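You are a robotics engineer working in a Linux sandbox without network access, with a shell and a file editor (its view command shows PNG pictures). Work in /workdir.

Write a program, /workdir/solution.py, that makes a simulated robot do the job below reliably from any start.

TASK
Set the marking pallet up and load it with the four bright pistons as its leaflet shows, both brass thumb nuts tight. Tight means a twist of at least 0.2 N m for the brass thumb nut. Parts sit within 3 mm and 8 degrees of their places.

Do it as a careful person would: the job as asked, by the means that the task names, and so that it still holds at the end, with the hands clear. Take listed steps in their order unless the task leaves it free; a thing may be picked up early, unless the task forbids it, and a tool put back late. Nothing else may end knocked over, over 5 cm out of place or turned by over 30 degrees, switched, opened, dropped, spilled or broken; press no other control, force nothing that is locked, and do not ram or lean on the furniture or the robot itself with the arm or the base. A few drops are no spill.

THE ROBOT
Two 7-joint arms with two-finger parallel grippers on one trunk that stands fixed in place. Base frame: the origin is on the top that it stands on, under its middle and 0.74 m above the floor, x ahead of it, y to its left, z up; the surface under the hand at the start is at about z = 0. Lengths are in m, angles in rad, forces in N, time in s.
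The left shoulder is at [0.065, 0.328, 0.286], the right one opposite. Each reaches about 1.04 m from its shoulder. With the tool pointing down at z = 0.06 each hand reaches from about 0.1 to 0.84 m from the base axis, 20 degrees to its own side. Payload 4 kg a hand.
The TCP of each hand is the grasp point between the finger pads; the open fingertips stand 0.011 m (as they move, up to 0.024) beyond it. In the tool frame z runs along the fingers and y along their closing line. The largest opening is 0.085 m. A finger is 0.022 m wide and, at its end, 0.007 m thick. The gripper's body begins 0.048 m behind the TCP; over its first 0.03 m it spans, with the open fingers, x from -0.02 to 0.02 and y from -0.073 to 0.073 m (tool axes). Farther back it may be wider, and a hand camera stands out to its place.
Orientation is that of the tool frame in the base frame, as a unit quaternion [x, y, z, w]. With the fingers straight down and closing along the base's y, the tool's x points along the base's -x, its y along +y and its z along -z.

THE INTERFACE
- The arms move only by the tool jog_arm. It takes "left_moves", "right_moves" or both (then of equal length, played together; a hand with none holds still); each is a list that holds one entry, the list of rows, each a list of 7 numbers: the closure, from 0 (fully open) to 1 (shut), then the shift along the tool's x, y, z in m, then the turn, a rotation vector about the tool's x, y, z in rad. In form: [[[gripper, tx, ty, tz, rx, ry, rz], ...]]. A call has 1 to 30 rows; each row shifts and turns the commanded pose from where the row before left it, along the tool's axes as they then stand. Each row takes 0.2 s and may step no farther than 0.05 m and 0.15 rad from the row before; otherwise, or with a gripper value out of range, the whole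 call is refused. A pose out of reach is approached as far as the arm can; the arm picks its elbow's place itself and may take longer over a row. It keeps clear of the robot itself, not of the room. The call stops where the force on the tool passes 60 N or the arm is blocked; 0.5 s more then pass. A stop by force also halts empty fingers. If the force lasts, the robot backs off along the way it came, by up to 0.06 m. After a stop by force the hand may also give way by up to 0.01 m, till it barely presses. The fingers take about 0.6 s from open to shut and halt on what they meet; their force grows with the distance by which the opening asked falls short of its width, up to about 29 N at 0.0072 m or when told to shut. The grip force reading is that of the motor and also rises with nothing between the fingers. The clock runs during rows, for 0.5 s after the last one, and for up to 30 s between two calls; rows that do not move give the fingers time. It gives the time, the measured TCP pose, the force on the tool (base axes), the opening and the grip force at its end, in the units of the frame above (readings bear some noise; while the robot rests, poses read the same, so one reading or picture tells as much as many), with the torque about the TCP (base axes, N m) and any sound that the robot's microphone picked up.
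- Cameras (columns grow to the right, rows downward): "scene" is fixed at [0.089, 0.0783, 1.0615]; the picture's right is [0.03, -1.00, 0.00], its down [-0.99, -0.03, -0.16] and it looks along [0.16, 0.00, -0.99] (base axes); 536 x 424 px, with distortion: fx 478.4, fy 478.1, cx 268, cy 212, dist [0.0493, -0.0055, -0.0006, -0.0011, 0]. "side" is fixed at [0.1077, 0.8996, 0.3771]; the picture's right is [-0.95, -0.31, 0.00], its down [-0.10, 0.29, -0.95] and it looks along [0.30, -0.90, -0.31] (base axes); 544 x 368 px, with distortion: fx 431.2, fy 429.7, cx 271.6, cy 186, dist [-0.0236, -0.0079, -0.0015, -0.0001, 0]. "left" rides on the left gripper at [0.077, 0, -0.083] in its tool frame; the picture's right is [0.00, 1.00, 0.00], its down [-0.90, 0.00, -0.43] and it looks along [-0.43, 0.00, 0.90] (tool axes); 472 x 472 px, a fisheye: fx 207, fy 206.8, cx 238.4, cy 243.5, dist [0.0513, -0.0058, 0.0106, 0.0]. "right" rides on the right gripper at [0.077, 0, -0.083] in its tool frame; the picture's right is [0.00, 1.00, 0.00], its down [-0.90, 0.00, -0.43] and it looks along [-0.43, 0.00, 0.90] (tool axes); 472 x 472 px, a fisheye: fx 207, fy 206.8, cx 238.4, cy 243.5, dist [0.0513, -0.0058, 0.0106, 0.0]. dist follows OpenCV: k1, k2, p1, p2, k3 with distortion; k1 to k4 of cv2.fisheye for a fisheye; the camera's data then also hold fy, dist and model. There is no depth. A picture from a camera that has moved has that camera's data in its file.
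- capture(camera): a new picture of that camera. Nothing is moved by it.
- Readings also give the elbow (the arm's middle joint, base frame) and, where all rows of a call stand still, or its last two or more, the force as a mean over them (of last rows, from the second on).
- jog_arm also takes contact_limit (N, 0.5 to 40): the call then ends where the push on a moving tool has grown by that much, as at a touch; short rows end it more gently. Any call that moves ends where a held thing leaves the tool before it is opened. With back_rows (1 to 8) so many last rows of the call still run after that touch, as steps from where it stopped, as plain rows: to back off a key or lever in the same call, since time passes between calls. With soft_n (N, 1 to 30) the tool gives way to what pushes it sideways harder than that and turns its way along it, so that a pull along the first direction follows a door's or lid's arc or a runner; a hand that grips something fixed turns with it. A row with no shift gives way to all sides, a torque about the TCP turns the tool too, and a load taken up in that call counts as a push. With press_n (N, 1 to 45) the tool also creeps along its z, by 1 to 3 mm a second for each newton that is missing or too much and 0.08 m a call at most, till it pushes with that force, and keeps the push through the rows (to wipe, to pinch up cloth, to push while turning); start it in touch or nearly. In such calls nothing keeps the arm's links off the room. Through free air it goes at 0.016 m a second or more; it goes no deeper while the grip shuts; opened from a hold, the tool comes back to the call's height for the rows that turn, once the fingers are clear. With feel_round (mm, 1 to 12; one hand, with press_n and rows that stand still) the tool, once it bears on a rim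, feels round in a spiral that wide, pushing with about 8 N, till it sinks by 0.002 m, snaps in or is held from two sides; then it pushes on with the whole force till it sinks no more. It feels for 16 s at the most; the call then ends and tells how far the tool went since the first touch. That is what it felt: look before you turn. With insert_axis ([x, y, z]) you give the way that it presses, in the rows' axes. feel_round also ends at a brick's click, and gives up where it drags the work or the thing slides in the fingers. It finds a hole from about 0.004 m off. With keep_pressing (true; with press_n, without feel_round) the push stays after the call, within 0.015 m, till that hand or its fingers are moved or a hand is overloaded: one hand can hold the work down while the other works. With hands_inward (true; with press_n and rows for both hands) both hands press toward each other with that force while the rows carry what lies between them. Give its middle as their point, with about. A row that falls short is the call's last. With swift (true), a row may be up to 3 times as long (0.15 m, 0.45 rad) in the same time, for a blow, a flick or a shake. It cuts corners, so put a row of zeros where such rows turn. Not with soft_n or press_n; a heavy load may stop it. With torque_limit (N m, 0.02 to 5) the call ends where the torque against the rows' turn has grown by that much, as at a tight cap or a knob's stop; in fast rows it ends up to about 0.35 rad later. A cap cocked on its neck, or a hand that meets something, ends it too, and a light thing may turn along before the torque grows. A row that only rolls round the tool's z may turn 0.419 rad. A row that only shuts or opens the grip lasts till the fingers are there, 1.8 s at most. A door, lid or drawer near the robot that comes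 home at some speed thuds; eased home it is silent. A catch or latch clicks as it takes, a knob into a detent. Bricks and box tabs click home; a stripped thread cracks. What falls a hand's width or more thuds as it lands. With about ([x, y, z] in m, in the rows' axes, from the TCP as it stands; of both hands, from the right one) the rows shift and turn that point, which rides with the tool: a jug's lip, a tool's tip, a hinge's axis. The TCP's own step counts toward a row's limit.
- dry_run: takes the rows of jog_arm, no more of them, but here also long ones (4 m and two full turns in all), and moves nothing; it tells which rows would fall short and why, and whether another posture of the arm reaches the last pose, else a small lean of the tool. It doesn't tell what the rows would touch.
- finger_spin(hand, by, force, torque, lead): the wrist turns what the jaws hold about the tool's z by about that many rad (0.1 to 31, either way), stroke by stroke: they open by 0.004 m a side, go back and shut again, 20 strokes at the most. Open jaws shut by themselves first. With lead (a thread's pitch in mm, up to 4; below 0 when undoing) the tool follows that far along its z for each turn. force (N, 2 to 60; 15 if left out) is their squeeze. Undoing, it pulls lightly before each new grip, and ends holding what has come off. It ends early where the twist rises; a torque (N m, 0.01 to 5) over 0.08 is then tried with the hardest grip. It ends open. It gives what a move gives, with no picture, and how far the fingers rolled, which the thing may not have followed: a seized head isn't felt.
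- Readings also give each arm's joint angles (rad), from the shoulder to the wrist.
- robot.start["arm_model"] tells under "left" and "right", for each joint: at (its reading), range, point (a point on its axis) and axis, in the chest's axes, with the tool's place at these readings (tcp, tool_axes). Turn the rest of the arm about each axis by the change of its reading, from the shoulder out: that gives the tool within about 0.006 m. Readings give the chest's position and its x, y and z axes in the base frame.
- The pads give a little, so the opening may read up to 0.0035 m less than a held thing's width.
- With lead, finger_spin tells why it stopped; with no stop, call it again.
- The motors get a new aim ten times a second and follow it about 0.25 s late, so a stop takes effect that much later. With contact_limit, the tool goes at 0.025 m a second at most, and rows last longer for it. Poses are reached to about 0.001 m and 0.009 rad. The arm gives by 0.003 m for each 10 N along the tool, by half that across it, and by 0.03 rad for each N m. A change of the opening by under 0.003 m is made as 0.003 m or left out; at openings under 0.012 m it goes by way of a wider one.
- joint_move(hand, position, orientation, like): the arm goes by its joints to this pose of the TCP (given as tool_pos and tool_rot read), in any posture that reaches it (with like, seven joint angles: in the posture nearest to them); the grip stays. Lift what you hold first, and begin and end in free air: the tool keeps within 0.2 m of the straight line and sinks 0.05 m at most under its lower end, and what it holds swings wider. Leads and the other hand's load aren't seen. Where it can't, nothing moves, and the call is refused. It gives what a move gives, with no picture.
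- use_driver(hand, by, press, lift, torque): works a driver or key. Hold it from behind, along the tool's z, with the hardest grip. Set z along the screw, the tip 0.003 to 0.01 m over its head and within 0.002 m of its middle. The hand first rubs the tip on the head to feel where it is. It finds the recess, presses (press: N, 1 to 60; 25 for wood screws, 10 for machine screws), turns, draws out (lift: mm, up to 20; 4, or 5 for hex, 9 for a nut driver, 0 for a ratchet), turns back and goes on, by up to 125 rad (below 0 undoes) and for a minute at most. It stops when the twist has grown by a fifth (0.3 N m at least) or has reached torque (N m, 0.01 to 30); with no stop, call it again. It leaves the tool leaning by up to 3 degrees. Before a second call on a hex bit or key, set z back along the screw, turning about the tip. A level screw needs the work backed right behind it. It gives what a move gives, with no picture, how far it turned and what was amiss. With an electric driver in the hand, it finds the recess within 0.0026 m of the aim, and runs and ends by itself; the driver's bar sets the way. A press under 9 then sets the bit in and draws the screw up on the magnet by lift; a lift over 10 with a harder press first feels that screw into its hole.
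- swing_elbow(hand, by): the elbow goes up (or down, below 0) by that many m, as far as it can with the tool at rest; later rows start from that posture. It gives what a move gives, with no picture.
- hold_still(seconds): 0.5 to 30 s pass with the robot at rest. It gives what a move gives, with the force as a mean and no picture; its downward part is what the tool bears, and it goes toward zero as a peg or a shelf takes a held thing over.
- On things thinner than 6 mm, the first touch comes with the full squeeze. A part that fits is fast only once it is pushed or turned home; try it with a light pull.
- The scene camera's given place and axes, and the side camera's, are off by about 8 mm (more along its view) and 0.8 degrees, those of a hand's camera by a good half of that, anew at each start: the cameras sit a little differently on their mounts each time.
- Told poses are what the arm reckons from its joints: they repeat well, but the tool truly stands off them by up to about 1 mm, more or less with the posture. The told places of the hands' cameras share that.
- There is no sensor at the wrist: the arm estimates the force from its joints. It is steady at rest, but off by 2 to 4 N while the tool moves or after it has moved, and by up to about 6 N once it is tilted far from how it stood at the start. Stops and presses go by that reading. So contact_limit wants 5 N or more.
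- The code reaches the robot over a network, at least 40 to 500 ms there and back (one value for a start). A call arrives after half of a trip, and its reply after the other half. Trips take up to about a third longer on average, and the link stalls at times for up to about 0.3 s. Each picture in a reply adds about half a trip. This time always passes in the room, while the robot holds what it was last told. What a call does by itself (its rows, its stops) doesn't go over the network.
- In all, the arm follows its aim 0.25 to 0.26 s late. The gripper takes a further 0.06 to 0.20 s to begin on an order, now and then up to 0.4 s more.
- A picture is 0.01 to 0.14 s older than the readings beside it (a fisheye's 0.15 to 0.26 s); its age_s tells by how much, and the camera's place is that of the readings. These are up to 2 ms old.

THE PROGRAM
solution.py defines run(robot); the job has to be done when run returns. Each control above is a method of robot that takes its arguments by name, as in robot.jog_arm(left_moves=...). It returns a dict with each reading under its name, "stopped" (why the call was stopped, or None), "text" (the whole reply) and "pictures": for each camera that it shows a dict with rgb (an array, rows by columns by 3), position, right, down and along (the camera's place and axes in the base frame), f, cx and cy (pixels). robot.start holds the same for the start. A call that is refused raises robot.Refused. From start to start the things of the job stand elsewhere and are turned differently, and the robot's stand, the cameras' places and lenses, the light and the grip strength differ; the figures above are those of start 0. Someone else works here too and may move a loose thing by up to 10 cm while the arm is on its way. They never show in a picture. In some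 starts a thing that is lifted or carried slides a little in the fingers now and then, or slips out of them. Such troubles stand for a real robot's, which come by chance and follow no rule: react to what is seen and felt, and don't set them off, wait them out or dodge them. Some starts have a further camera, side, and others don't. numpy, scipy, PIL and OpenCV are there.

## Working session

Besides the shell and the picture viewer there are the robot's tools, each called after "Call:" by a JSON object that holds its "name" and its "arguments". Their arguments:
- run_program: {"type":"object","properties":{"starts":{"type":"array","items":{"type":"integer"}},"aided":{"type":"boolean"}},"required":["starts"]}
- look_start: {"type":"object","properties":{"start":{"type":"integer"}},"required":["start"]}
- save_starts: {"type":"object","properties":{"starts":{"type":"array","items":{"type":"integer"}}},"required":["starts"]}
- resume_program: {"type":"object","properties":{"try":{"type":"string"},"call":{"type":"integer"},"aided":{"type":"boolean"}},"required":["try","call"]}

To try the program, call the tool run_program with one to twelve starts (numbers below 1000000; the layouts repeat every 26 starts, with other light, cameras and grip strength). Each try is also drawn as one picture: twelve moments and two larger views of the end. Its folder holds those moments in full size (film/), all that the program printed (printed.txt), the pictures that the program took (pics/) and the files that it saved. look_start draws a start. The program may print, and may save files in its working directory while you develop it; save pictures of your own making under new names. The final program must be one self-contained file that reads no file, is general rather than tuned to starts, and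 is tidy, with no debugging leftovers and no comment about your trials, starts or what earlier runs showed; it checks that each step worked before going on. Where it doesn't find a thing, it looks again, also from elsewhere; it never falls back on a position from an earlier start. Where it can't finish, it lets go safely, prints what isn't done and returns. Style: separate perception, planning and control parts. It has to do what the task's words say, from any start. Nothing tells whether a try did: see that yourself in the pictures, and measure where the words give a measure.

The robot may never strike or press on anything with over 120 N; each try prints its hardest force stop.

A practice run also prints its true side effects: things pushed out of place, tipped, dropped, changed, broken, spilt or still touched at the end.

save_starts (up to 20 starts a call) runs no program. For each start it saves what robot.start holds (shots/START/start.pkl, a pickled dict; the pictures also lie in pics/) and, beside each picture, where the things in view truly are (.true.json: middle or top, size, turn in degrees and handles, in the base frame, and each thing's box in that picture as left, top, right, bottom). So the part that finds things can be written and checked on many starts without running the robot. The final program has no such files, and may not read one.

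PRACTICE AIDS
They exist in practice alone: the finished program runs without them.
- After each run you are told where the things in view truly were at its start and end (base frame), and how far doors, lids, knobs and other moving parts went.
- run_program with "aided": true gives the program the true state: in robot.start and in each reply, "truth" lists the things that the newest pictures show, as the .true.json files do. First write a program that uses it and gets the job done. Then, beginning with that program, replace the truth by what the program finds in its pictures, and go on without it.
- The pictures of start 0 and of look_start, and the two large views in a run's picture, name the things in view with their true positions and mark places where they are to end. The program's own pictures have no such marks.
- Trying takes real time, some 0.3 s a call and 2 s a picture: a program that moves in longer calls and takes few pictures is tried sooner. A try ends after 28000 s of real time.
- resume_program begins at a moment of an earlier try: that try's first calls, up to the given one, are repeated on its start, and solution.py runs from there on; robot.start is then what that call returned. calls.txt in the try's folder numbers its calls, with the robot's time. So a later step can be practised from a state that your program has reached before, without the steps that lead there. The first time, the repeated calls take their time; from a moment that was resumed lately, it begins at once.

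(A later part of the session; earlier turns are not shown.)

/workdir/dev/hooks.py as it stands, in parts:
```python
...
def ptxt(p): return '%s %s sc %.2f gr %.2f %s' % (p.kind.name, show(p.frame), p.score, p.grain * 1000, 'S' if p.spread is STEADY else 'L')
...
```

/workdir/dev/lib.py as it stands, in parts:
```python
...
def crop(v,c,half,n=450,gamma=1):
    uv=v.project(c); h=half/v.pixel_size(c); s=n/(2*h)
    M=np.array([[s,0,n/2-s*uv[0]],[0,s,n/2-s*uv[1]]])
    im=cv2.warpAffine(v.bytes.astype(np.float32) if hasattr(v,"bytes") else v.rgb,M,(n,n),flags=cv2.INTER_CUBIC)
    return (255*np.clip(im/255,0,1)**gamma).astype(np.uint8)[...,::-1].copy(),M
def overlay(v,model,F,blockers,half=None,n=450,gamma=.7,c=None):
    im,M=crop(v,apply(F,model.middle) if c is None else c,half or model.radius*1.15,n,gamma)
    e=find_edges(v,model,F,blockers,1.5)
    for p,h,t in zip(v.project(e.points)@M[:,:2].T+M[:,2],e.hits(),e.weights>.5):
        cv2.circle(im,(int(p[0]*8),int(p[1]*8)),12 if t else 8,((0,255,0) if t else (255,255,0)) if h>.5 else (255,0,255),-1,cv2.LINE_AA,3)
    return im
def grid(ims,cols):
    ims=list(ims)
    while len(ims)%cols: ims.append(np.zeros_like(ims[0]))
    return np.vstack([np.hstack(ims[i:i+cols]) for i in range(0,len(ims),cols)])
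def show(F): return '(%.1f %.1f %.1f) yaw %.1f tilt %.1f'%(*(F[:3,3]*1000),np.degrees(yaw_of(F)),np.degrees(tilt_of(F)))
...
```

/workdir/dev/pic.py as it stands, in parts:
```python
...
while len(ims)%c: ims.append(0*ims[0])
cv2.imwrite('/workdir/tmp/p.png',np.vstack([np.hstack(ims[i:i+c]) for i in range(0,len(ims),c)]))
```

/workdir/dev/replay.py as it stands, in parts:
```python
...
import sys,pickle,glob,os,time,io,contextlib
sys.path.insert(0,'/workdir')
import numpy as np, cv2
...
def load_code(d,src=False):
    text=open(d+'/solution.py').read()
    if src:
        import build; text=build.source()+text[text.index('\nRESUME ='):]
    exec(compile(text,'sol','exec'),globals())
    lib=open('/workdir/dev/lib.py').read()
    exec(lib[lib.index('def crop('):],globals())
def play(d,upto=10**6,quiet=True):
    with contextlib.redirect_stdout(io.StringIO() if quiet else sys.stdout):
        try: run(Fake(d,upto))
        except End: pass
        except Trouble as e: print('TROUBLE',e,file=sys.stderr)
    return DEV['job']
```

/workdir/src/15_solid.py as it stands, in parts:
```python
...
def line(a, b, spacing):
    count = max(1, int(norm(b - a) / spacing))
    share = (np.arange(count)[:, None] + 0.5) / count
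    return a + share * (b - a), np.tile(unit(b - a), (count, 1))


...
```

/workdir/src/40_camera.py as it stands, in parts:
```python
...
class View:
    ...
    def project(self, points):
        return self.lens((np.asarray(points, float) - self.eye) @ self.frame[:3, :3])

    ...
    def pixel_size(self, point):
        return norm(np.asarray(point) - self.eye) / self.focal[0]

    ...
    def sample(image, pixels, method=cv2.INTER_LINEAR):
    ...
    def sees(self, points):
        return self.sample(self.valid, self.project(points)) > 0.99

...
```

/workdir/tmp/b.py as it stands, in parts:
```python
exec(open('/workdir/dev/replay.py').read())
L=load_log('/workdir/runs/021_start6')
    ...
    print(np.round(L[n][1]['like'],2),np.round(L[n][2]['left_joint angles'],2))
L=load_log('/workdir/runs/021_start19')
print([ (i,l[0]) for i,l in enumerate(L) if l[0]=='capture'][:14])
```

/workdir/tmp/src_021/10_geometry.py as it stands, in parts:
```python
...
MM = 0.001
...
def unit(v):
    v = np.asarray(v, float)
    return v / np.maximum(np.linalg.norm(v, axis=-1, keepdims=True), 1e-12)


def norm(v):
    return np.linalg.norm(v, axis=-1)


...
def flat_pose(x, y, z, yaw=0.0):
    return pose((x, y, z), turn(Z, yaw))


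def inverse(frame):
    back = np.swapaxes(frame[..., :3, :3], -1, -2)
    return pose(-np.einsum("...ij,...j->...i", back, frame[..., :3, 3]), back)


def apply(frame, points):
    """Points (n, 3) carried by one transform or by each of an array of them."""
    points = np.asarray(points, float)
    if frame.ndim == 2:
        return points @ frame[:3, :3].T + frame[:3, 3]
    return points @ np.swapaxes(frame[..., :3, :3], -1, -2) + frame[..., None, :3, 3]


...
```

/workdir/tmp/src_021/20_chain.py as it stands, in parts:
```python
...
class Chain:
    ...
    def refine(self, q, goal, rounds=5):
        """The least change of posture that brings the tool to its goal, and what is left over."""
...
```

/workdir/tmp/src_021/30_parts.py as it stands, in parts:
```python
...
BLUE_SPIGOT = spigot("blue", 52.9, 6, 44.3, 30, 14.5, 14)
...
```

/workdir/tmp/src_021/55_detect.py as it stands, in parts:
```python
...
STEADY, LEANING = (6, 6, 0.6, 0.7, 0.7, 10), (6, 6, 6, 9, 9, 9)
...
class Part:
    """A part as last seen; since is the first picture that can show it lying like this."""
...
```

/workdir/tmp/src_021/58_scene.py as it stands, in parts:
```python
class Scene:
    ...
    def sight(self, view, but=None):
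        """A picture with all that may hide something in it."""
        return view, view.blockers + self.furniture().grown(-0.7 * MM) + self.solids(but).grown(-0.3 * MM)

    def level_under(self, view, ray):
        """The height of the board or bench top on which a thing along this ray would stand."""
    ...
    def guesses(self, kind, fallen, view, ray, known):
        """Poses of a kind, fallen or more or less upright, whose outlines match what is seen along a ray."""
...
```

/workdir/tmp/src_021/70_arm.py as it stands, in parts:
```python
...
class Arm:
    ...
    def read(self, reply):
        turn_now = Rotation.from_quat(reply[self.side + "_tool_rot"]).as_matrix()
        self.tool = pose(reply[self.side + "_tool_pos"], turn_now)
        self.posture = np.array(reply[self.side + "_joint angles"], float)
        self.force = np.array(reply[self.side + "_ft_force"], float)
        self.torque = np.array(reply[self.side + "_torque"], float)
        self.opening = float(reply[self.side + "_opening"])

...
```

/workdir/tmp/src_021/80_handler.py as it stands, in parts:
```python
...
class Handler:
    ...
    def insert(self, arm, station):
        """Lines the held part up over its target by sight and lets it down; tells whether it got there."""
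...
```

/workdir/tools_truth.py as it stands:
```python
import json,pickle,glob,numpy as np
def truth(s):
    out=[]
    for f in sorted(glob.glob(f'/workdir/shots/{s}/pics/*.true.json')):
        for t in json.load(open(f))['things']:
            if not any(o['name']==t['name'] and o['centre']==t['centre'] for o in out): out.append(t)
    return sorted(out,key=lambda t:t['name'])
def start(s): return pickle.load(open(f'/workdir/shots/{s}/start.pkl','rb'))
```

```bash
cd /workdir; cat > tmp/a.py <<'EOF'
exec(open('/workdir/dev/replay.py').read())
d='/workdir/runs/021_start19'; load_code(d,True)
j=play(d,28); sc=j.scene
c=np.array([.104,.664,.02]); ims=[]
for v in sc.views:
    if v.sees(c): im=crop(v,c,.06,n=250,gamma=.7)[0]; cv2.putText(im,'%.2f'%(v.pixel_size(c)*1000),(3,15),0,.5,(0,0,255),2); ims.append(im)
for v in j.scout.first_views:
    ims.append(crop(v,c,.06,n=250,gamma=.7)[0])
cv2.imwrite('/workdir/tmp/p.png',grid(ims,6))
sys.path.insert(0,'/workdir'); from tools_truth import truth
print([t for t in truth(19) if 'blue' in t['name']])
EOF
python3 tmp/a.py
```

```text
[{'name': 'blue spigot', 'centre': [0.104, 0.664, 0.017], 'size': [0.053, 0.078, 0.034], 'yaw': 44.0, 'tilt': 0, 'foot_top_z': [0.0, 0.034], 'box': [145, 111, 187, 156]}, {'name': 'blue spigot', 'centre': [0.325, 0.551, 0.027], 'size': [0.053, 0.078, 0.034], 'yaw': 0.0, 'tilt': 0, 'foot_top_z': [0.01, 0.044], 'box': [107, 242, 142, 267]}]
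```

View /workdir/tmp/p.png

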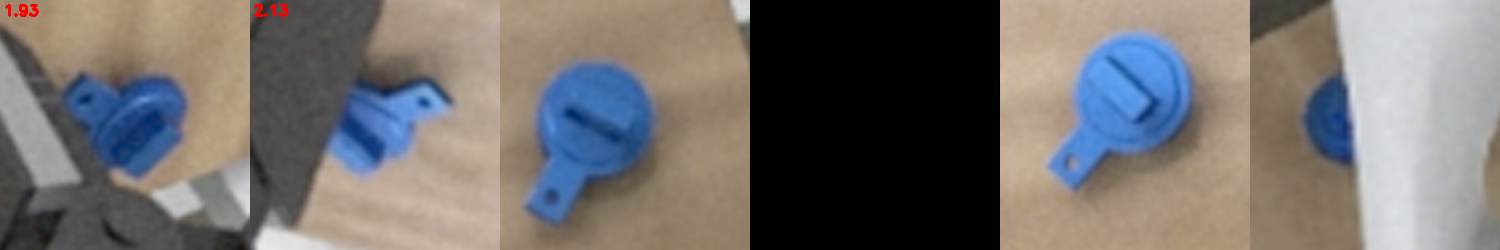

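```bash
cd /workdir; cat > tmp/a.py <<'EOF'
exec(open('/workdir/dev/replay.py').read())
d='/workdir/runs/021_start19'; load_code(d,True)
j=play(d,28); sc=j.scene
v=sc.views[-1]; print('kit',show(sc.kit),'end',sc.bench_end)
p=[p for p in sc.parts if p.kind is BLUE_SPIGOT and p.score<.6][0]
ray=unit(p.middle-v.eye); print(sc.level_under(v,ray), v.eye)
for o,F in sc.guesses(BLUE_SPIGOT,False,v,ray,p):
    r=sc.refine(Part(BLUE_SPIGOT,F,STEADY if F[2,2]>.999 else LEANING),v,p); print(round(o,2),show(F),'->',ptxt(r))
F=flat_pose(.0955,.6728,.01,np.radians(44)); r=sc.refine(Part(BLUE_SPIGOT,F,STEADY),v,p); print(ptxt(r))
cv2.imwrite('/workdir/tmp/p.png',grid([overlay(v,BLUE_SPIGOT.model,f,sc.sight(v,p)[1],n=400) for f in (F,r.frame,p.frame)],3))
EOF
python3 tmp/a.py;  grep "mount" runs/02[01]*/printed.txt | cut -c1-100; grep -A3 "#25 capt" runs/021_start19/printed.txt | head -3; sed -n '/#44 /,/#59 /p' runs/021_start19/printed.txt | grep -v jog_a | cut -c1-140
```

```text
kit (362.9 598.8 20.0) yaw 90.0 tilt 0.0 end 0.7550000000000016
[0.0] [0.204 0.576 0.18 ]
0.54 (118.2 654.7 15.2) yaw 45.0 tilt 35.0 -> blue spigot (122.6 646.9 24.9) yaw 47.7 tilt 40.2 sc 0.12 gr 0.97 L
0.52 (128.4 646.7 24.2) yaw -135.0 tilt 35.0 -> blue spigot (128.5 647.3 27.5) yaw -144.5 tilt 34.8 sc 0.19 gr 0.90 L
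0.5 (120.2 645.1 17.1) yaw -165.0 tilt 24.0 -> blue spigot (114.4 649.0 11.4) yaw -165.3 tilt 18.1 sc 0.27 gr 0.94 L
0.49 (125.7 647.2 20.7) yaw -150.0 tilt 24.0 -> blue spigot (120.2 651.5 12.8) yaw -155.7 tilt 24.2 sc 0.25 gr 0.92 L
blue spigot (95.2 673.9 10.0) yaw 43.5 tilt 0.0 sc 0.97 gr 1.07 S
runs/020_start10/printed.txt:== mount (0.9 3.8 -10.7) yaw -0.2 tilt 0.4 pallet (379.4 354.8 18.0) ya
runs/020_start4/printed.txt:== mount (3.6 2.0 -3.4) yaw 0.2 tilt 0.4 pallet (360.8 268.7 18.0) yaw -
runs/020_start6/printed.txt:== mount (-2.7 -4.9 1.9) yaw -0.2 tilt 0.3 pallet (245.3 459.7 18.0) yaw
runs/021_start13/printed.txt:== mount (-2.3 1.4 2.7) yaw -0.1 tilt 0.2 pallet (286.2 613.9 18.0) yaw
runs/021_start14/printed.txt:== mount (0.1 2.9 -2.2) yaw 0.1 tilt 0.1 pallet (343.3 568.1 18.0) yaw 
runs/021_start18/printed.txt:== mount (-0.9 -3.6 -6.9) yaw 0.4 tilt 0.6 pallet (343.7 60.1 18.0) yaw
runs/021_start18/printed.txt:== mount (-0.0 -0.4 0.4) yaw 0.7 tilt 0.2 pallet (345.5 59.4 18.0) yaw 
runs/021_start19/printed.txt:== mount (2.0 1.1 7.7) yaw 0.2 tilt 0.5 pallet (345.1 360.7 18.0) yaw -
runs/021_start2/printed.txt:== mount (2.3 2.5 7.4) yaw -0.2 tilt 0.4 pallet (293.9 507.8 18.0) yaw -
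runs/021_start20/printed.txt:== mount (1.6 -2.6 4.3) yaw 0.2 tilt 0.1 pallet (359.1 57.7 18.0) yaw -
runs/021_start20/printed.txt:== mount (2.2 2.8 -7.6) yaw -0.2 tilt 0.3 pallet (358.6 56.5 18.0) yaw 
runs/021_start25/printed.txt:== mount (2.2 1.3 -0.2) yaw -0.1 tilt 0.3 pallet (345.5 312.9 18.0) yaw
runs/021_start4/printed.txt:== mount (3.8 1.9 -3.4) yaw 0.3 tilt 0.4 pallet (360.8 268.7 18.0) yaw -
runs/021_start4/printed.txt:== mount (-3.8 -0.4 -10.9) yaw -0.0 tilt 0.5 pallet (360.2 268.9 18.0) y
runs/021_start5/printed.txt:== mount (0.6 -2.4 -2.9) yaw 0.1 tilt 0.2 pallet (299.1 214.2 18.0) yaw 
runs/021_start6/printed.txt:== mount (-2.5 -5.1 1.8) yaw -0.3 tilt 0.4 pallet (245.3 459.7 18.0) yaw
runs/021_start8/printed.txt:== mount (-1.6 -7.2 2.7) yaw -0.4 tilt 0.2 pallet (354.6 366.2 18.0) yaw
runs/021_start9/printed.txt:== mount (-1.3 3.7 -6.1) yaw -0.3 tilt 0.7 pallet (249.0 562.2 18.0) yaw
  #25 capture
     + wide piston (183.2 544.7 59.5) yaw 167.2 tilt 109.4 sc 0.67 gr 1.18 L
     update 5.7 s
  #44 capture
  #45 l joint  [129.2 220.5 123.2] e F[ 2.1 -0.1  1.2] op 85.2 t 179 
  #47 capture
  #48 l joint  [314.6  25.4 187.2] e F[ 0.2  0.7 -1. ] op 85.2 t 184 
  #50 capture
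  #51 l joint  [511.2 -13.9 186.7] e F[ 0.5  0.6 -0.1] op 85.2 t 193 
  #53 capture
  #54 l joint  [102.4 -79.8 160.2] e F[ 1.8  0.3 -0.2] op 85.2 t 200 
  #56 capture
     + blue spigot (-74.6 -393.9 22.0) yaw 157.3 tilt 89.9 sc 0.62 gr 1.98 L
     update 9.5 s
  #57 l joint  [146.4   8.6 161.1] e F[2.2 0.1 0.8] op 85.2 t 214 
  #59 capture
```

View /workdir/tmp/p.png

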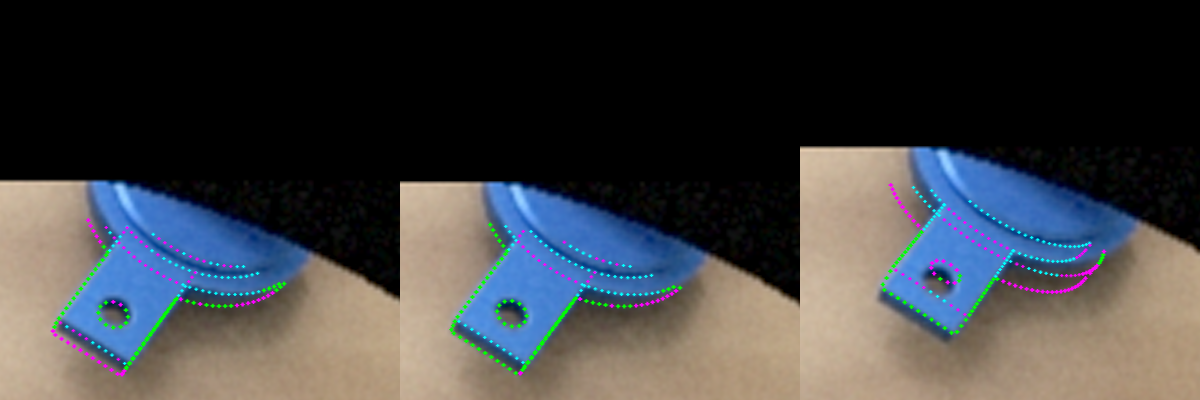

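```bash
cd /workdir; cat > tmp/a.py <<'EOF'
exec(open('/workdir/dev/replay.py').read())
ims=[]
for name,n in (('021_start9',470),('021_start13',30)):
    d='/workdir/runs/'+name; load_code(d)
    j=play(d,n); sc=j.scene; print('kit',show(sc.kit))
    for p in sc.parts:
        l=apply(inverse(sc.kit),p.frame[:3,3])
        if abs(l[0])<.098 and abs(l[1])<.145: print('  ',p.kind.name,(l*1000).round(1))
    vs=sorted(sc.views[-8:],key=lambda v:norm((v.eye-sc.kit[:3,3]-.22*Z)))[:2 if n>100 else 1]
    for v in vs:
        g=np.stack(np.meshgrid(np.arange(-110,110,.44),np.arange(-160,160,.44),0),-1)[:,:,0]*MM
        im=v.sample(v.rgb,v.project(apply(sc.kit,g)),cv2.INTER_CUBIC).clip(0,255).astype(np.uint8)[...,::-1].copy()
        for x in range(-100,101,50): cv2.putText(im,str(x),(int((x+110)/.44)-10,12),0,.4,(0,0,255)); cv2.line(im,(int((x+110)/.44),14),(int((x+110)/.44),30),(0,0,255))
        for y in range(-150,151,50): cv2.putText(im,str(y),(0,int((y+160)/.44)),0,.4,(0,0,255)); cv2.line(im,(0,int((y+160)/.44)),(30,int((y+160)/.44)),(0,0,255))
        ims.append(im); print(apply(inverse(sc.kit),v.eye))
cv2.imwrite('/workdir/tmp/p.png',grid(ims,3))
from tools_truth import truth
print([[t['yaw'] for t in truth(s) if 'kit' in t['name']] for s in range(26)])
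EOF
python3 tmp/a.py
```

```text
kit (363.0 799.4 20.0) yaw 90.0 tilt 0.0
   thumb nut [ -37.1 -134.7   -0. ]
[ 0.012 -0.127  0.257]
[-0.049 -0.162  0.191]
kit (313.0 848.6 20.0) yaw 90.0 tilt 0.0
   blue spigot [-34.5  37.9  10. ]
   red spigot [-34.5 107.6   0. ]
   thumb nut [  16.  -122.4   -0. ]
   key [-55.6 -95.   -0. ]
   spacer sleeve [ 72.4 -74.8  -0. ]
   spacer sleeve [ 24.5 -74.9  -0. ]
   thumb nut [  71.9 -122.6   -0. ]
[-0.003  0.06   0.258]
[[], [], [], [], [], [], [], [], [], [], [], [], [], [], [], [], [], [], [], [], [], [], [], [], [], []]
```

View /workdir/tmp/p.png

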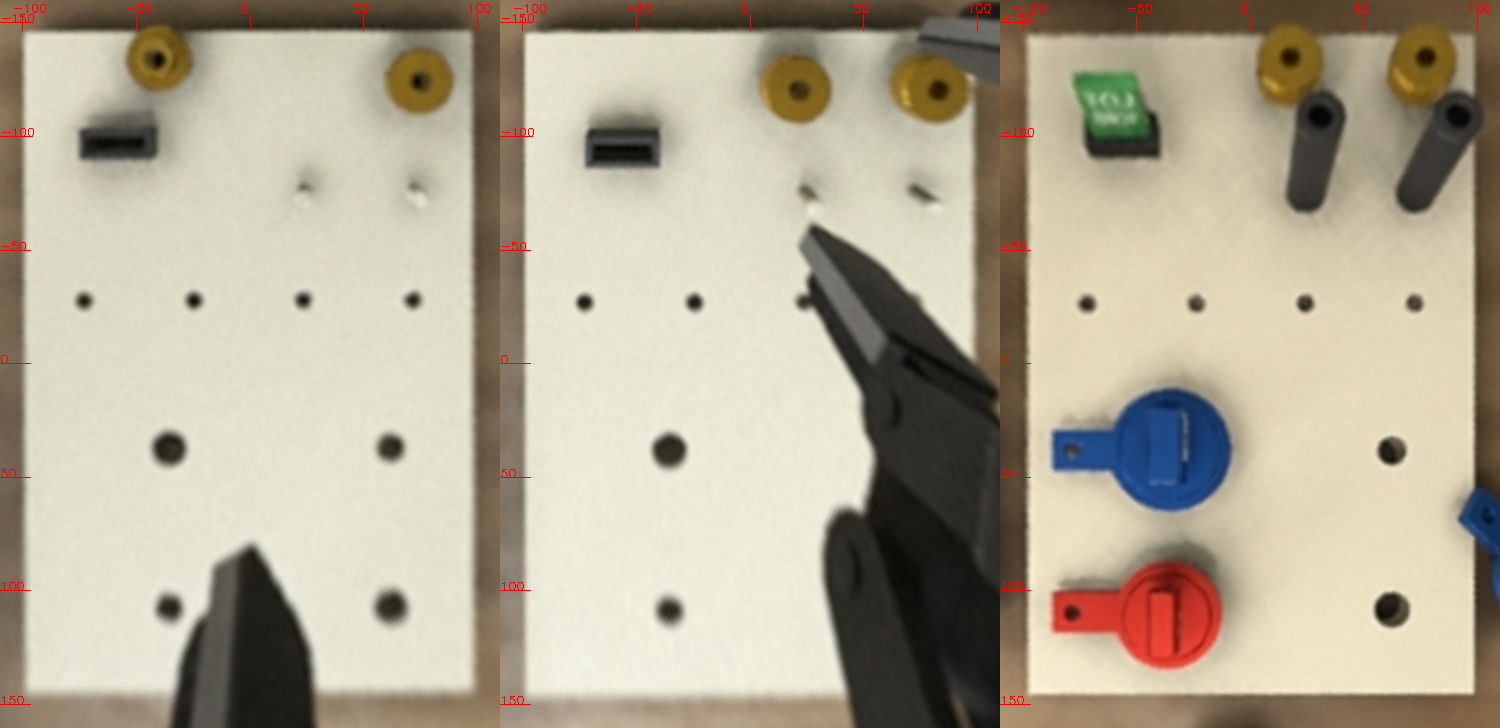

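```bash
cd /workdir && wc -l src/* && cat src/00_head.py src/10_geometry.py src/15_solid.py src/20_chain.py src/25_hand.py
```

```text
    18 src/00_head.py
   101 src/10_geometry.py
   160 src/15_solid.py
    95 src/20_chain.py
    47 src/25_hand.py
   148 src/30_parts.py
   136 src/40_camera.py
   135 src/45_fit.py
    14 src/47_calibrate.py
   122 src/50_layout.py
   137 src/55_detect.py
    54 src/56_ground.py
   316 src/58_scene.py
   127 src/60_space.py
   264 src/65_planner.py
   145 src/70_arm.py
   153 src/75_scout.py
   259 src/80_handler.py
    74 src/90_job.py
  2505 total
"""Sets the marking pallet up and loads it as its leaflet shows.

The leaflet's order: spigots, index pins, pistons, key, spacer sleeves, mask plate, thumb nuts.
The file has four layers: models of the robot and the parts, perception, planning and control.
"""

import contextlib
import copy
import functools
import itertools
import math
from dataclasses import dataclass, field

import cv2
import numpy as np
from scipy import ndimage
from scipy.sparse.csgraph import dijkstra
from scipy.spatial.transform import Rotation
# ======================================================================================
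# Geometry
# ======================================================================================

MM = 0.001
X, Y, Z = np.eye(3)
TOOL_DOWN = np.diag([-1.0, 1.0, -1.0])


def unit(v):
    v = np.asarray(v, float)
    return v / np.maximum(np.linalg.norm(v, axis=-1, keepdims=True), 1e-12)


def norm(v):
    return np.linalg.norm(v, axis=-1)


def wrap(angle, period=2 * np.pi):
    return (angle + period / 2) % period - period / 2


def turn(axis, angle):
    """Rotation matrices about one unit axis by any array of angles."""
    k = np.array([[0, -axis[2], axis[1]], [axis[2], 0, -axis[0]], [-axis[1], axis[0], 0.0]])
    angle = np.asarray(angle, float)[..., None, None]
    return np.eye(3) + np.sin(angle) * k + (1 - np.cos(angle)) * (k @ k)


def rotation(rotvec):
    return Rotation.from_rotvec(rotvec).as_matrix()


def rotvec(matrix):
    return Rotation.from_matrix(matrix).as_rotvec()


def pose(position=(0, 0, 0), matrix=None):
    """Homogeneous transforms; arrays of positions or matrices give arrays of them."""
    position = np.asarray(position, float)
    matrix = np.eye(3) if matrix is None else np.asarray(matrix, float)
    out = np.zeros(np.broadcast_shapes(position.shape[:-1], matrix.shape[:-2]) + (4, 4))
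    out[..., :3, :3], out[..., :3, 3], out[..., 3, 3] = matrix, position, 1
    return out


def flat_pose(x, y, z, yaw=0.0):
    return pose((x, y, z), turn(Z, yaw))


def inverse(frame):
    back = np.swapaxes(frame[..., :3, :3], -1, -2)
    return pose(-np.einsum("...ij,...j->...i", back, frame[..., :3, 3]), back)


def apply(frame, points):
    """Points (n, 3) carried by one transform or by each of an array of them."""
    points = np.asarray(points, float)
    if frame.ndim == 2:
        return points @ frame[:3, :3].T + frame[:3, 3]
    return points @ np.swapaxes(frame[..., :3, :3], -1, -2) + frame[..., None, :3, 3]


def shifted(frame, offset):
    out = frame.copy()
    out[..., :3, 3] += offset
    return out


def turned(frame, matrix, about):
    """A pose after a rotation, given in base axes, about a point."""
    about = np.asarray(about, float)
    return pose(about - matrix @ about, matrix) @ frame


def between(a, b, share):
    """Poses on the straight way from a to b."""
    share = np.asarray(share, float)[..., None]
    spin = rotation(share * rotvec(a[:3, :3].T @ b[:3, :3]))
    return pose(a[:3, 3] + share * (b[:3, 3] - a[:3, 3]), a[:3, :3] @ spin)


def gap(a, b):
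    """Distance and angle between two poses."""
    return norm(a[:3, 3] - b[:3, 3]), norm(rotvec(a[:3, :3].T @ b[:3, :3]))


def yaw_of(frame):
    return math.atan2(frame[1, 0] - frame[0, 1], frame[0, 0] + frame[1, 1])


def tilt_of(frame):
    return np.arccos(np.clip(frame[..., 2, 2], -1, 1))


def swing(a, b):
    """The shortest rotation that takes direction a to direction b."""
    axis = np.cross(a, b)
    if norm(axis) < 1e-9:
        axis = np.cross(a, X if abs(a[0]) < 0.9 else Y) * 1e-9
    return turn(unit(axis), math.atan2(norm(axis), float(np.dot(a, b))))
@dataclass
class Solid:
    """A body made of blocks and rods, each with its own axes; a rod lies along its own z."""

    centre: np.ndarray = field(default_factory=lambda: np.zeros((0, 3)))
    axes: np.ndarray = field(default_factory=lambda: np.zeros((0, 3, 3)))
    half: np.ndarray = field(default_factory=lambda: np.zeros((0, 3)))
    round: np.ndarray = field(default_factory=lambda: np.zeros(0, bool))

    def __len__(self):
        return len(self.half)

    def __add__(self, other):
        return Solid(*(np.concatenate(p) for p in zip(vars(self).values(), vars(other).values())))

    def __getitem__(self, which):
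        return Solid(*(values[which] for values in vars(self).values()))

    def moved(self, frame):
        return Solid(apply(frame, self.centre), frame[:3, :3] @ self.axes, self.half, self.round)

    def grown(self, margin):
        return Solid(self.centre, self.axes, self.half + margin, self.round)

    def around(self, points, margin):
        """The pieces that may come within a margin of any of the points."""
        points = points.reshape(-1, 3)
        extent = np.einsum("nij,nj->ni", np.abs(self.axes), self.half) + margin
        return self[((self.centre + extent > points.min(axis=0))
                     & (self.centre - extent < points.max(axis=0))).all(axis=1)]

    def _local(self, points):
        """The three coordinates of the points in each piece's own axes."""
        return [points @ self.axes[:, :, i].T - np.sum(self.centre * self.axes[:, :, i], axis=1)
                for i in range(3)]

    def distances(self, points):
        """Signed distance of each point from each piece."""
        x, y, z = (np.abs(c) for c in self._local(points))
        x = np.where(self.round, np.sqrt(x * x + y * y), x) - self.half[:, 0]
        y = np.where(self.round, -1.0, y - self.half[:, 1])
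        z = z - self.half[:, 2]
        outside = np.sqrt(np.maximum(x, 0) ** 2 + np.maximum(y, 0) ** 2 + np.maximum(z, 0) ** 2)
        return outside + np.minimum(np.maximum(np.maximum(x, y), z), 0)

    def distance(self, points):
        return in_batches(lambda some: self.distances(some).min(axis=-1, initial=1.0), points, len(self))

    def entry(self, eye, points):
        """Where the ray from the eye through each point first enters: 1 is at the point."""
        return in_batches(lambda some: self._entry(eye, some), points, len(self))

    def _entry(self, eye, points):
        start = self._local(np.asarray(eye, float))
        way = [np.where(np.abs(c - s) < 1e-12, 1e-12, c - s)
               for c, s in zip(self._local(points), start)]
        first, last = 0.0, np.inf
        for s, w, half in zip(start, way, self.half.T):
            a, b = (-half - s) / w, (half - s) / w
            first, last = np.maximum(first, np.minimum(a, b)), np.minimum(last, np.maximum(a, b))
        square = way[0] ** 2 + way[1] ** 2
        middle = -(start[0] * way[0] + start[1] * way[1]) / square
        spread = middle ** 2 - (start[0] ** 2 + start[1] ** 2 - self.half[:, 0] ** 2) / square
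        root = np.where(self.round, np.where(spread < 0, -1, np.sqrt(np.abs(spread))), np.inf)
        first, last = np.maximum(first, middle - root), np.minimum(last, middle + root)
        return np.where(first < last, first, np.inf).min(axis=-1, initial=np.inf)

    def hull(self):
        """Points round both ends of each piece."""
        angle = np.arange(16) * np.pi / 8
        ring = np.stack([np.cos(angle), np.sin(angle)], axis=-1)
        ring = np.where(self.round[:, None, None], ring, ring / np.abs(ring).max(axis=1)[:, None])
        ends = [np.concatenate([ring, np.full((len(self), 16, 1), end)], axis=-1) for end in (-1, 1)]
        local = np.concatenate(ends, axis=1) * self.half[:, None]
        return local @ np.swapaxes(self.axes, 1, 2) + self.centre[:, None]

    def balls(self, grain):
        """Balls (x, y, z, radius) that fill the pieces; none is smaller than the grain."""
        out = [np.zeros((0, 4))]
        for centre, axes, half, is_round in zip(*vars(self).values()):
            radius = max(half.min(), grain)
            reach = np.maximum(half - np.minimum(radius, np.maximum(half.min(), 0.6 * grain)), 0)
            steps = [np.linspace(-r, r, 1 + math.ceil(1.4 * r / radius)) for r in reach]
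            points = np.stack(np.meshgrid(*steps), axis=-1).reshape(-1, 3)
            if is_round:
                points[:, :2] *= np.minimum(1, reach[0] / (norm(points[:, :2]) + 1e-9))[:, None]
            out.append(np.column_stack([points @ axes.T + centre, np.full(len(points), radius)]))
        return np.concatenate(out)

    def creases(self, spacing):
        """Points along all sharp edges, and the edges' directions there."""
        points, tangents = [np.zeros((0, 3))], [np.zeros((0, 3))]
        for centre, axes, half, is_round in zip(*vars(self).values()):
            if is_round:
                edges = [circle(half[0], end * half[2] * Z, Z, spacing) for end in (-1, 1)]
            else:
                edges = [line(np.roll([-1, a, b], i) * half, np.roll([1, a, b], i) * half, spacing)
                         for i in range(3) for a in (-1, 1) for b in (-1, 1)]
            points += [p @ axes.T + centre for p, _ in edges]
            tangents += [t @ axes.T for _, t in edges]
        return np.concatenate(points), np.concatenate(tangents)

    def flanks(self, eye, spacing):
        """Points and directions along the lines where the eye's rays graze the rods."""
        edges = [(np.zeros((0, 3)), np.zeros((0, 3)))]
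        for centre, axes, half, _ in zip(*vars(self[self.round]).values()):
            x, y, _ = (eye - centre) @ axes
            if math.hypot(x, y) > 1.05 * half[0]:
                for side in (-1, 1):
                    angle = math.atan2(y, x) + side * math.acos(half[0] / math.hypot(x, y))
                    foot = centre + half[0] * axes @ [math.cos(angle), math.sin(angle), 0]
                    edges.append(line(foot - half[2] * axes[:, 2], foot + half[2] * axes[:, 2], spacing))
        return tuple(np.concatenate(values) for values in zip(*edges))


def in_batches(function, points, pieces):
    """One value for each point, worked out for so many at a time that little memory is needed."""
    points = np.asarray(points, float)
    flat = points.reshape(-1, 3)
    batches = np.array_split(flat, 1 + len(flat) * pieces // 20000)
    return np.concatenate([function(batch) for batch in batches]).reshape(points.shape[:-1])[()]


def circle(radius, centre, normal, spacing):
    angle = np.linspace(0, 2 * np.pi, max(12, int(2 * np.pi * radius / spacing)), endpoint=False)
    outward = turn(Z, angle)[:, :, 0] @ swing(Z, normal).T
    return centre + radius * outward, np.cross(normal, outward)


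def line(a, b, spacing):
    count = max(1, int(norm(b - a) / spacing))
    share = (np.arange(count)[:, None] + 0.5) / count
    return a + share * (b - a), np.tile(unit(b - a), (count, 1))


def piece(centre, half, is_round=False, axes=None):
    axes = np.eye(3) if axes is None else axes
    return Solid(np.array([centre], float), axes[None], np.array([half], float), np.array([is_round]))


def block(x, y, z):
    """A block from its extents along the three axes, in mm."""
    low, high = np.array([x, y, z], float).T * MM
    return piece((low + high) / 2, (high - low) / 2)


def rod(diameter, z, x=0.0, y=0.0):
    """An upright rod from its diameter and its extent in height, in mm."""
    return piece(np.array([x, y, sum(z) / 2]) * MM,
                 np.array([diameter, diameter, z[1] - z[0]]) * MM / 2, True)


def bar(a, b, radius):
    """A rod from one point to another, in m."""
    a, b = np.asarray(a, float), np.asarray(b, float)
    return piece((a + b) / 2, (radius, radius, norm(b - a) / 2), True, swing(Z, unit(b - a)))


def joined(solids):
    return sum(solids, Solid())
# ======================================================================================
# Model of the robot
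# ======================================================================================


class Chain:
    """Kinematics of one seven-joint arm, for whole arrays of postures at once."""

    def __init__(self, model, chest):
        points = np.array(model["point"] + [model["tcp"]], float)
        axes = unit(model["axis"])
        tool = np.array(model["tool_axes"], float).T
        for i in range(6, -1, -1):
            back = turn(axes[i], -model["at"][i])
            points[i + 1:] = (points[i + 1:] - points[i]) @ back.T + points[i]
            axes[i + 1:] = axes[i + 1:] @ back.T
            tool = back @ tool
        points += chest
        self.points, self.axes = points[:7], np.round(axes)
        self.home = pose(points[7], np.round(tool))
        self.low, self.high = np.array(model["range"], float).T
        self.sense = self.axes.sum(axis=1)
        self.shoulder = np.array([*points[0, :2], points[1, 2]])
        self.upper, self.fore, self.hand = np.diff(points[[1, 3, 5, 7], 2])

    def links(self, q):
        frame, out = np.eye(4), []
        for i in range(7):
            spin = turn(self.axes[i], q[..., i])
            frame = frame @ pose(self.points[i] - spin @ self.points[i], spin)
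            out.append(frame)
        return out

    def tool(self, q):
        return self.links(q)[-1] @ self.home

    def joints(self, q):
        """Shoulder, elbow and wrist centres and the tool's pose."""
        links = self.links(q)
        places = [apply(links[i], [[*self.shoulder[:2], self.points[i, 2]]])[..., 0, :]
                  for i in (1, 3, 5)]
        return (*places, links[-1] @ self.home)

    def refine(self, q, goal, rounds=5):
        """The least change of posture that brings the tool to its goal, and what is left over."""
        for i in range(rounds + 1):
            links = self.links(q)
            tool = links[-1] @ self.home
            spin = 0.5 * np.cross(tool[..., :3, :3], goal[..., :3, :3], axis=-2).sum(axis=-1)
            miss = np.concatenate([goal[..., :3, 3] - tool[..., :3, 3], 0.3 * spin], axis=-1)
            if i == rounds:
                return q, norm(miss)
            columns = []
            for link, axis, point in zip(links, self.axes, self.points):
                axis = link[..., :3, :3] @ axis
                lever = tool[..., :3, 3] - link[..., :3, :3] @ point - link[..., :3, 3]
                columns.append(np.concatenate([np.cross(axis, lever), 0.3 * axis], axis=-1))
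            jacobian = np.stack(columns, axis=-1)
            back = np.swapaxes(jacobian, -1, -2)
            step = back @ np.linalg.solve(jacobian @ back + 2e-5 * np.eye(6), miss[..., None])
            q = q + np.clip(step[..., 0], -0.3, 0.3)

    def solve(self, goal, swivel):
        """Postures with the elbow swivelled out of the upright plane, and whether they exist."""
        reach = goal[..., :3, 3] - self.hand * goal[..., :3, 2] - self.shoulder
        span, along = norm(reach), unit(reach)
        aside = unit(np.cross(Z, along))
        up = np.cross(along, aside)
        cosine = (self.upper ** 2 + span ** 2 - self.fore ** 2) / (2 * self.upper * span)
        lift = np.arccos(np.clip(cosine, -1, 0.9999))[..., None]
        swivel = np.asarray(swivel, float)[..., None]
        upper = along * np.cos(lift) + np.sin(lift) * (up * np.cos(swivel) + aside * np.sin(swivel))
        fore = unit(reach - self.upper * upper)
        lean = np.where(np.sum(upper * along * [1, 1, 0], axis=-1) < 0, -1.0, 1.0)
        a1, a2 = self._polar(upper, lean)
        frame = turn(Z, a1) @ turn(Y, a2)
        a3, a4 = self._polar(np.einsum("...ji,...j->...i", frame, fore), 1.0)
        frame = frame @ turn(Z, a3) @ turn(Y, a4)
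        rest = np.swapaxes(frame, -1, -2) @ goal[..., :3, :3] @ self.home[:3, :3].T
        a5, a6 = self._polar(rest[..., 2], np.where(rest[..., 0, 2] < 0, -1.0, 1.0))
        rest = np.swapaxes(turn(Z, a5) @ turn(Y, a6), -1, -2) @ rest
        a7 = np.arctan2(rest[..., 1, 0], rest[..., 0, 0])
        q = np.stack([a1, a2, a3, a4, a5, a6, a7], axis=-1) * self.sense
        q, miss = self.refine(q, goal, 2)
        q = wrap(q)
        return q, (miss < 1.5 * MM) & (cosine < 1)

    @staticmethod
    def _polar(direction, sign):
        x, y, z = np.moveaxis(direction, -1, 0)
        return np.arctan2(sign * y, sign * x), sign * np.arccos(np.clip(z, -1, 1))

    def slack(self, q):
        """How far each joint is from its nearer limit."""
        return np.minimum(q - self.low, self.high - q)
FULL_OPENING = 0.0853
PAD_WIDTH, PAD_LENGTH = 0.022, 0.0375
HAND_CAMERA = np.array([0.077, 0.0, -0.083])


def fingertip(opening):
    """How far the fingertips stand beyond the TCP; they move on an arc as they shut."""
    return math.sqrt(0.0575 ** 2 - (0.037 - (FULL_OPENING - opening) / 2) ** 2) - 0.033


def hand_solid(opening):
    """The fingers, their links and the palm, in the tool's axes."""
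    inner, tip = opening / 2 / MM, fingertip(opening) / MM
    shut = 0.8 * (1 - opening / FULL_OPENING)
    crank = (30.6 + 31.7 * math.cos(shut - 0.12), -83.5 + 31.7 * math.sin(shut - 0.12))
    heel, knuckle = (inner + 7.5, tip - 44.5), (inner + 25.5, tip - 51)
    links = [((13.2, -77.5), heel, 19.5), (heel, knuckle, 14), ((inner + 9, tip - 32), knuckle, 8),
             (knuckle, crank, 14), ((30.6, -83.5), crank, 14)]
    finger = (block((-11, 11), (inner, inner + 7), (tip - 37.5, tip))
              + block((-8.5, 8.5), (inner + 7, inner + 14), (tip - 45, tip - 5)))
    for a, b, half_width in links:
        a, b = np.array([0, *a]) * MM, np.array([0, *b]) * MM
        finger += piece((a + b) / 2, (half_width * MM, 6 * MM, norm(b - a) / 2 + 5 * MM),
                        axes=turn(X, math.atan2(a[1] - b[1], b[2] - a[2])))
    palm = (block((-20, 20), (-24, 24), (-80, -53.5)) + block((-30, 30), (-40, 40), (-100, -72))
            + rod(78, (-150, -84)))
    return finger + finger.moved(flat_pose(0, 0, 0, np.pi)) + palm


def camera_mounts():
    """The hand's camera on its bracket and the wrist's own sensor head, in the tool's axes."""
    return (block((64, 96), (-15, 15), (-102, -72)) + block((30, 80), (-8, 8), (-125, -100))
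            + block((30, 85), (-50, 50), (-175, -140)))


def stand_solid(chains):
    """What never moves of the robot: the camera boom and the columns of the arms."""
    boom = (rod(104, (0, 60)) + block((-140, 62), (-32, 32), (55, 115))
            + bar((-0.11, 0, 0.1), (-0.3, 0, 0.72), 0.035) + bar((-0.3, 0, 0.72), (0.0, 0, 0.92), 0.05))
    return boom + joined(bar(c.shoulder * [1, 1, 0], c.shoulder + 0.05 * Z, 0.049) for c in chains)


def arm_solid(chain, q):
    """The links of one arm, from the shoulder to the back of the hand."""
    shoulder, elbow, wrist, tool = chain.joints(q)
    links = [(shoulder, elbow, 0.058), (elbow, wrist, 0.052), (wrist, apply(tool, -0.19 * Z), 0.046)]
    return joined(bar(a - unit(b - a) * r, b + unit(b - a) * r, r) for a, b, r in links)
```

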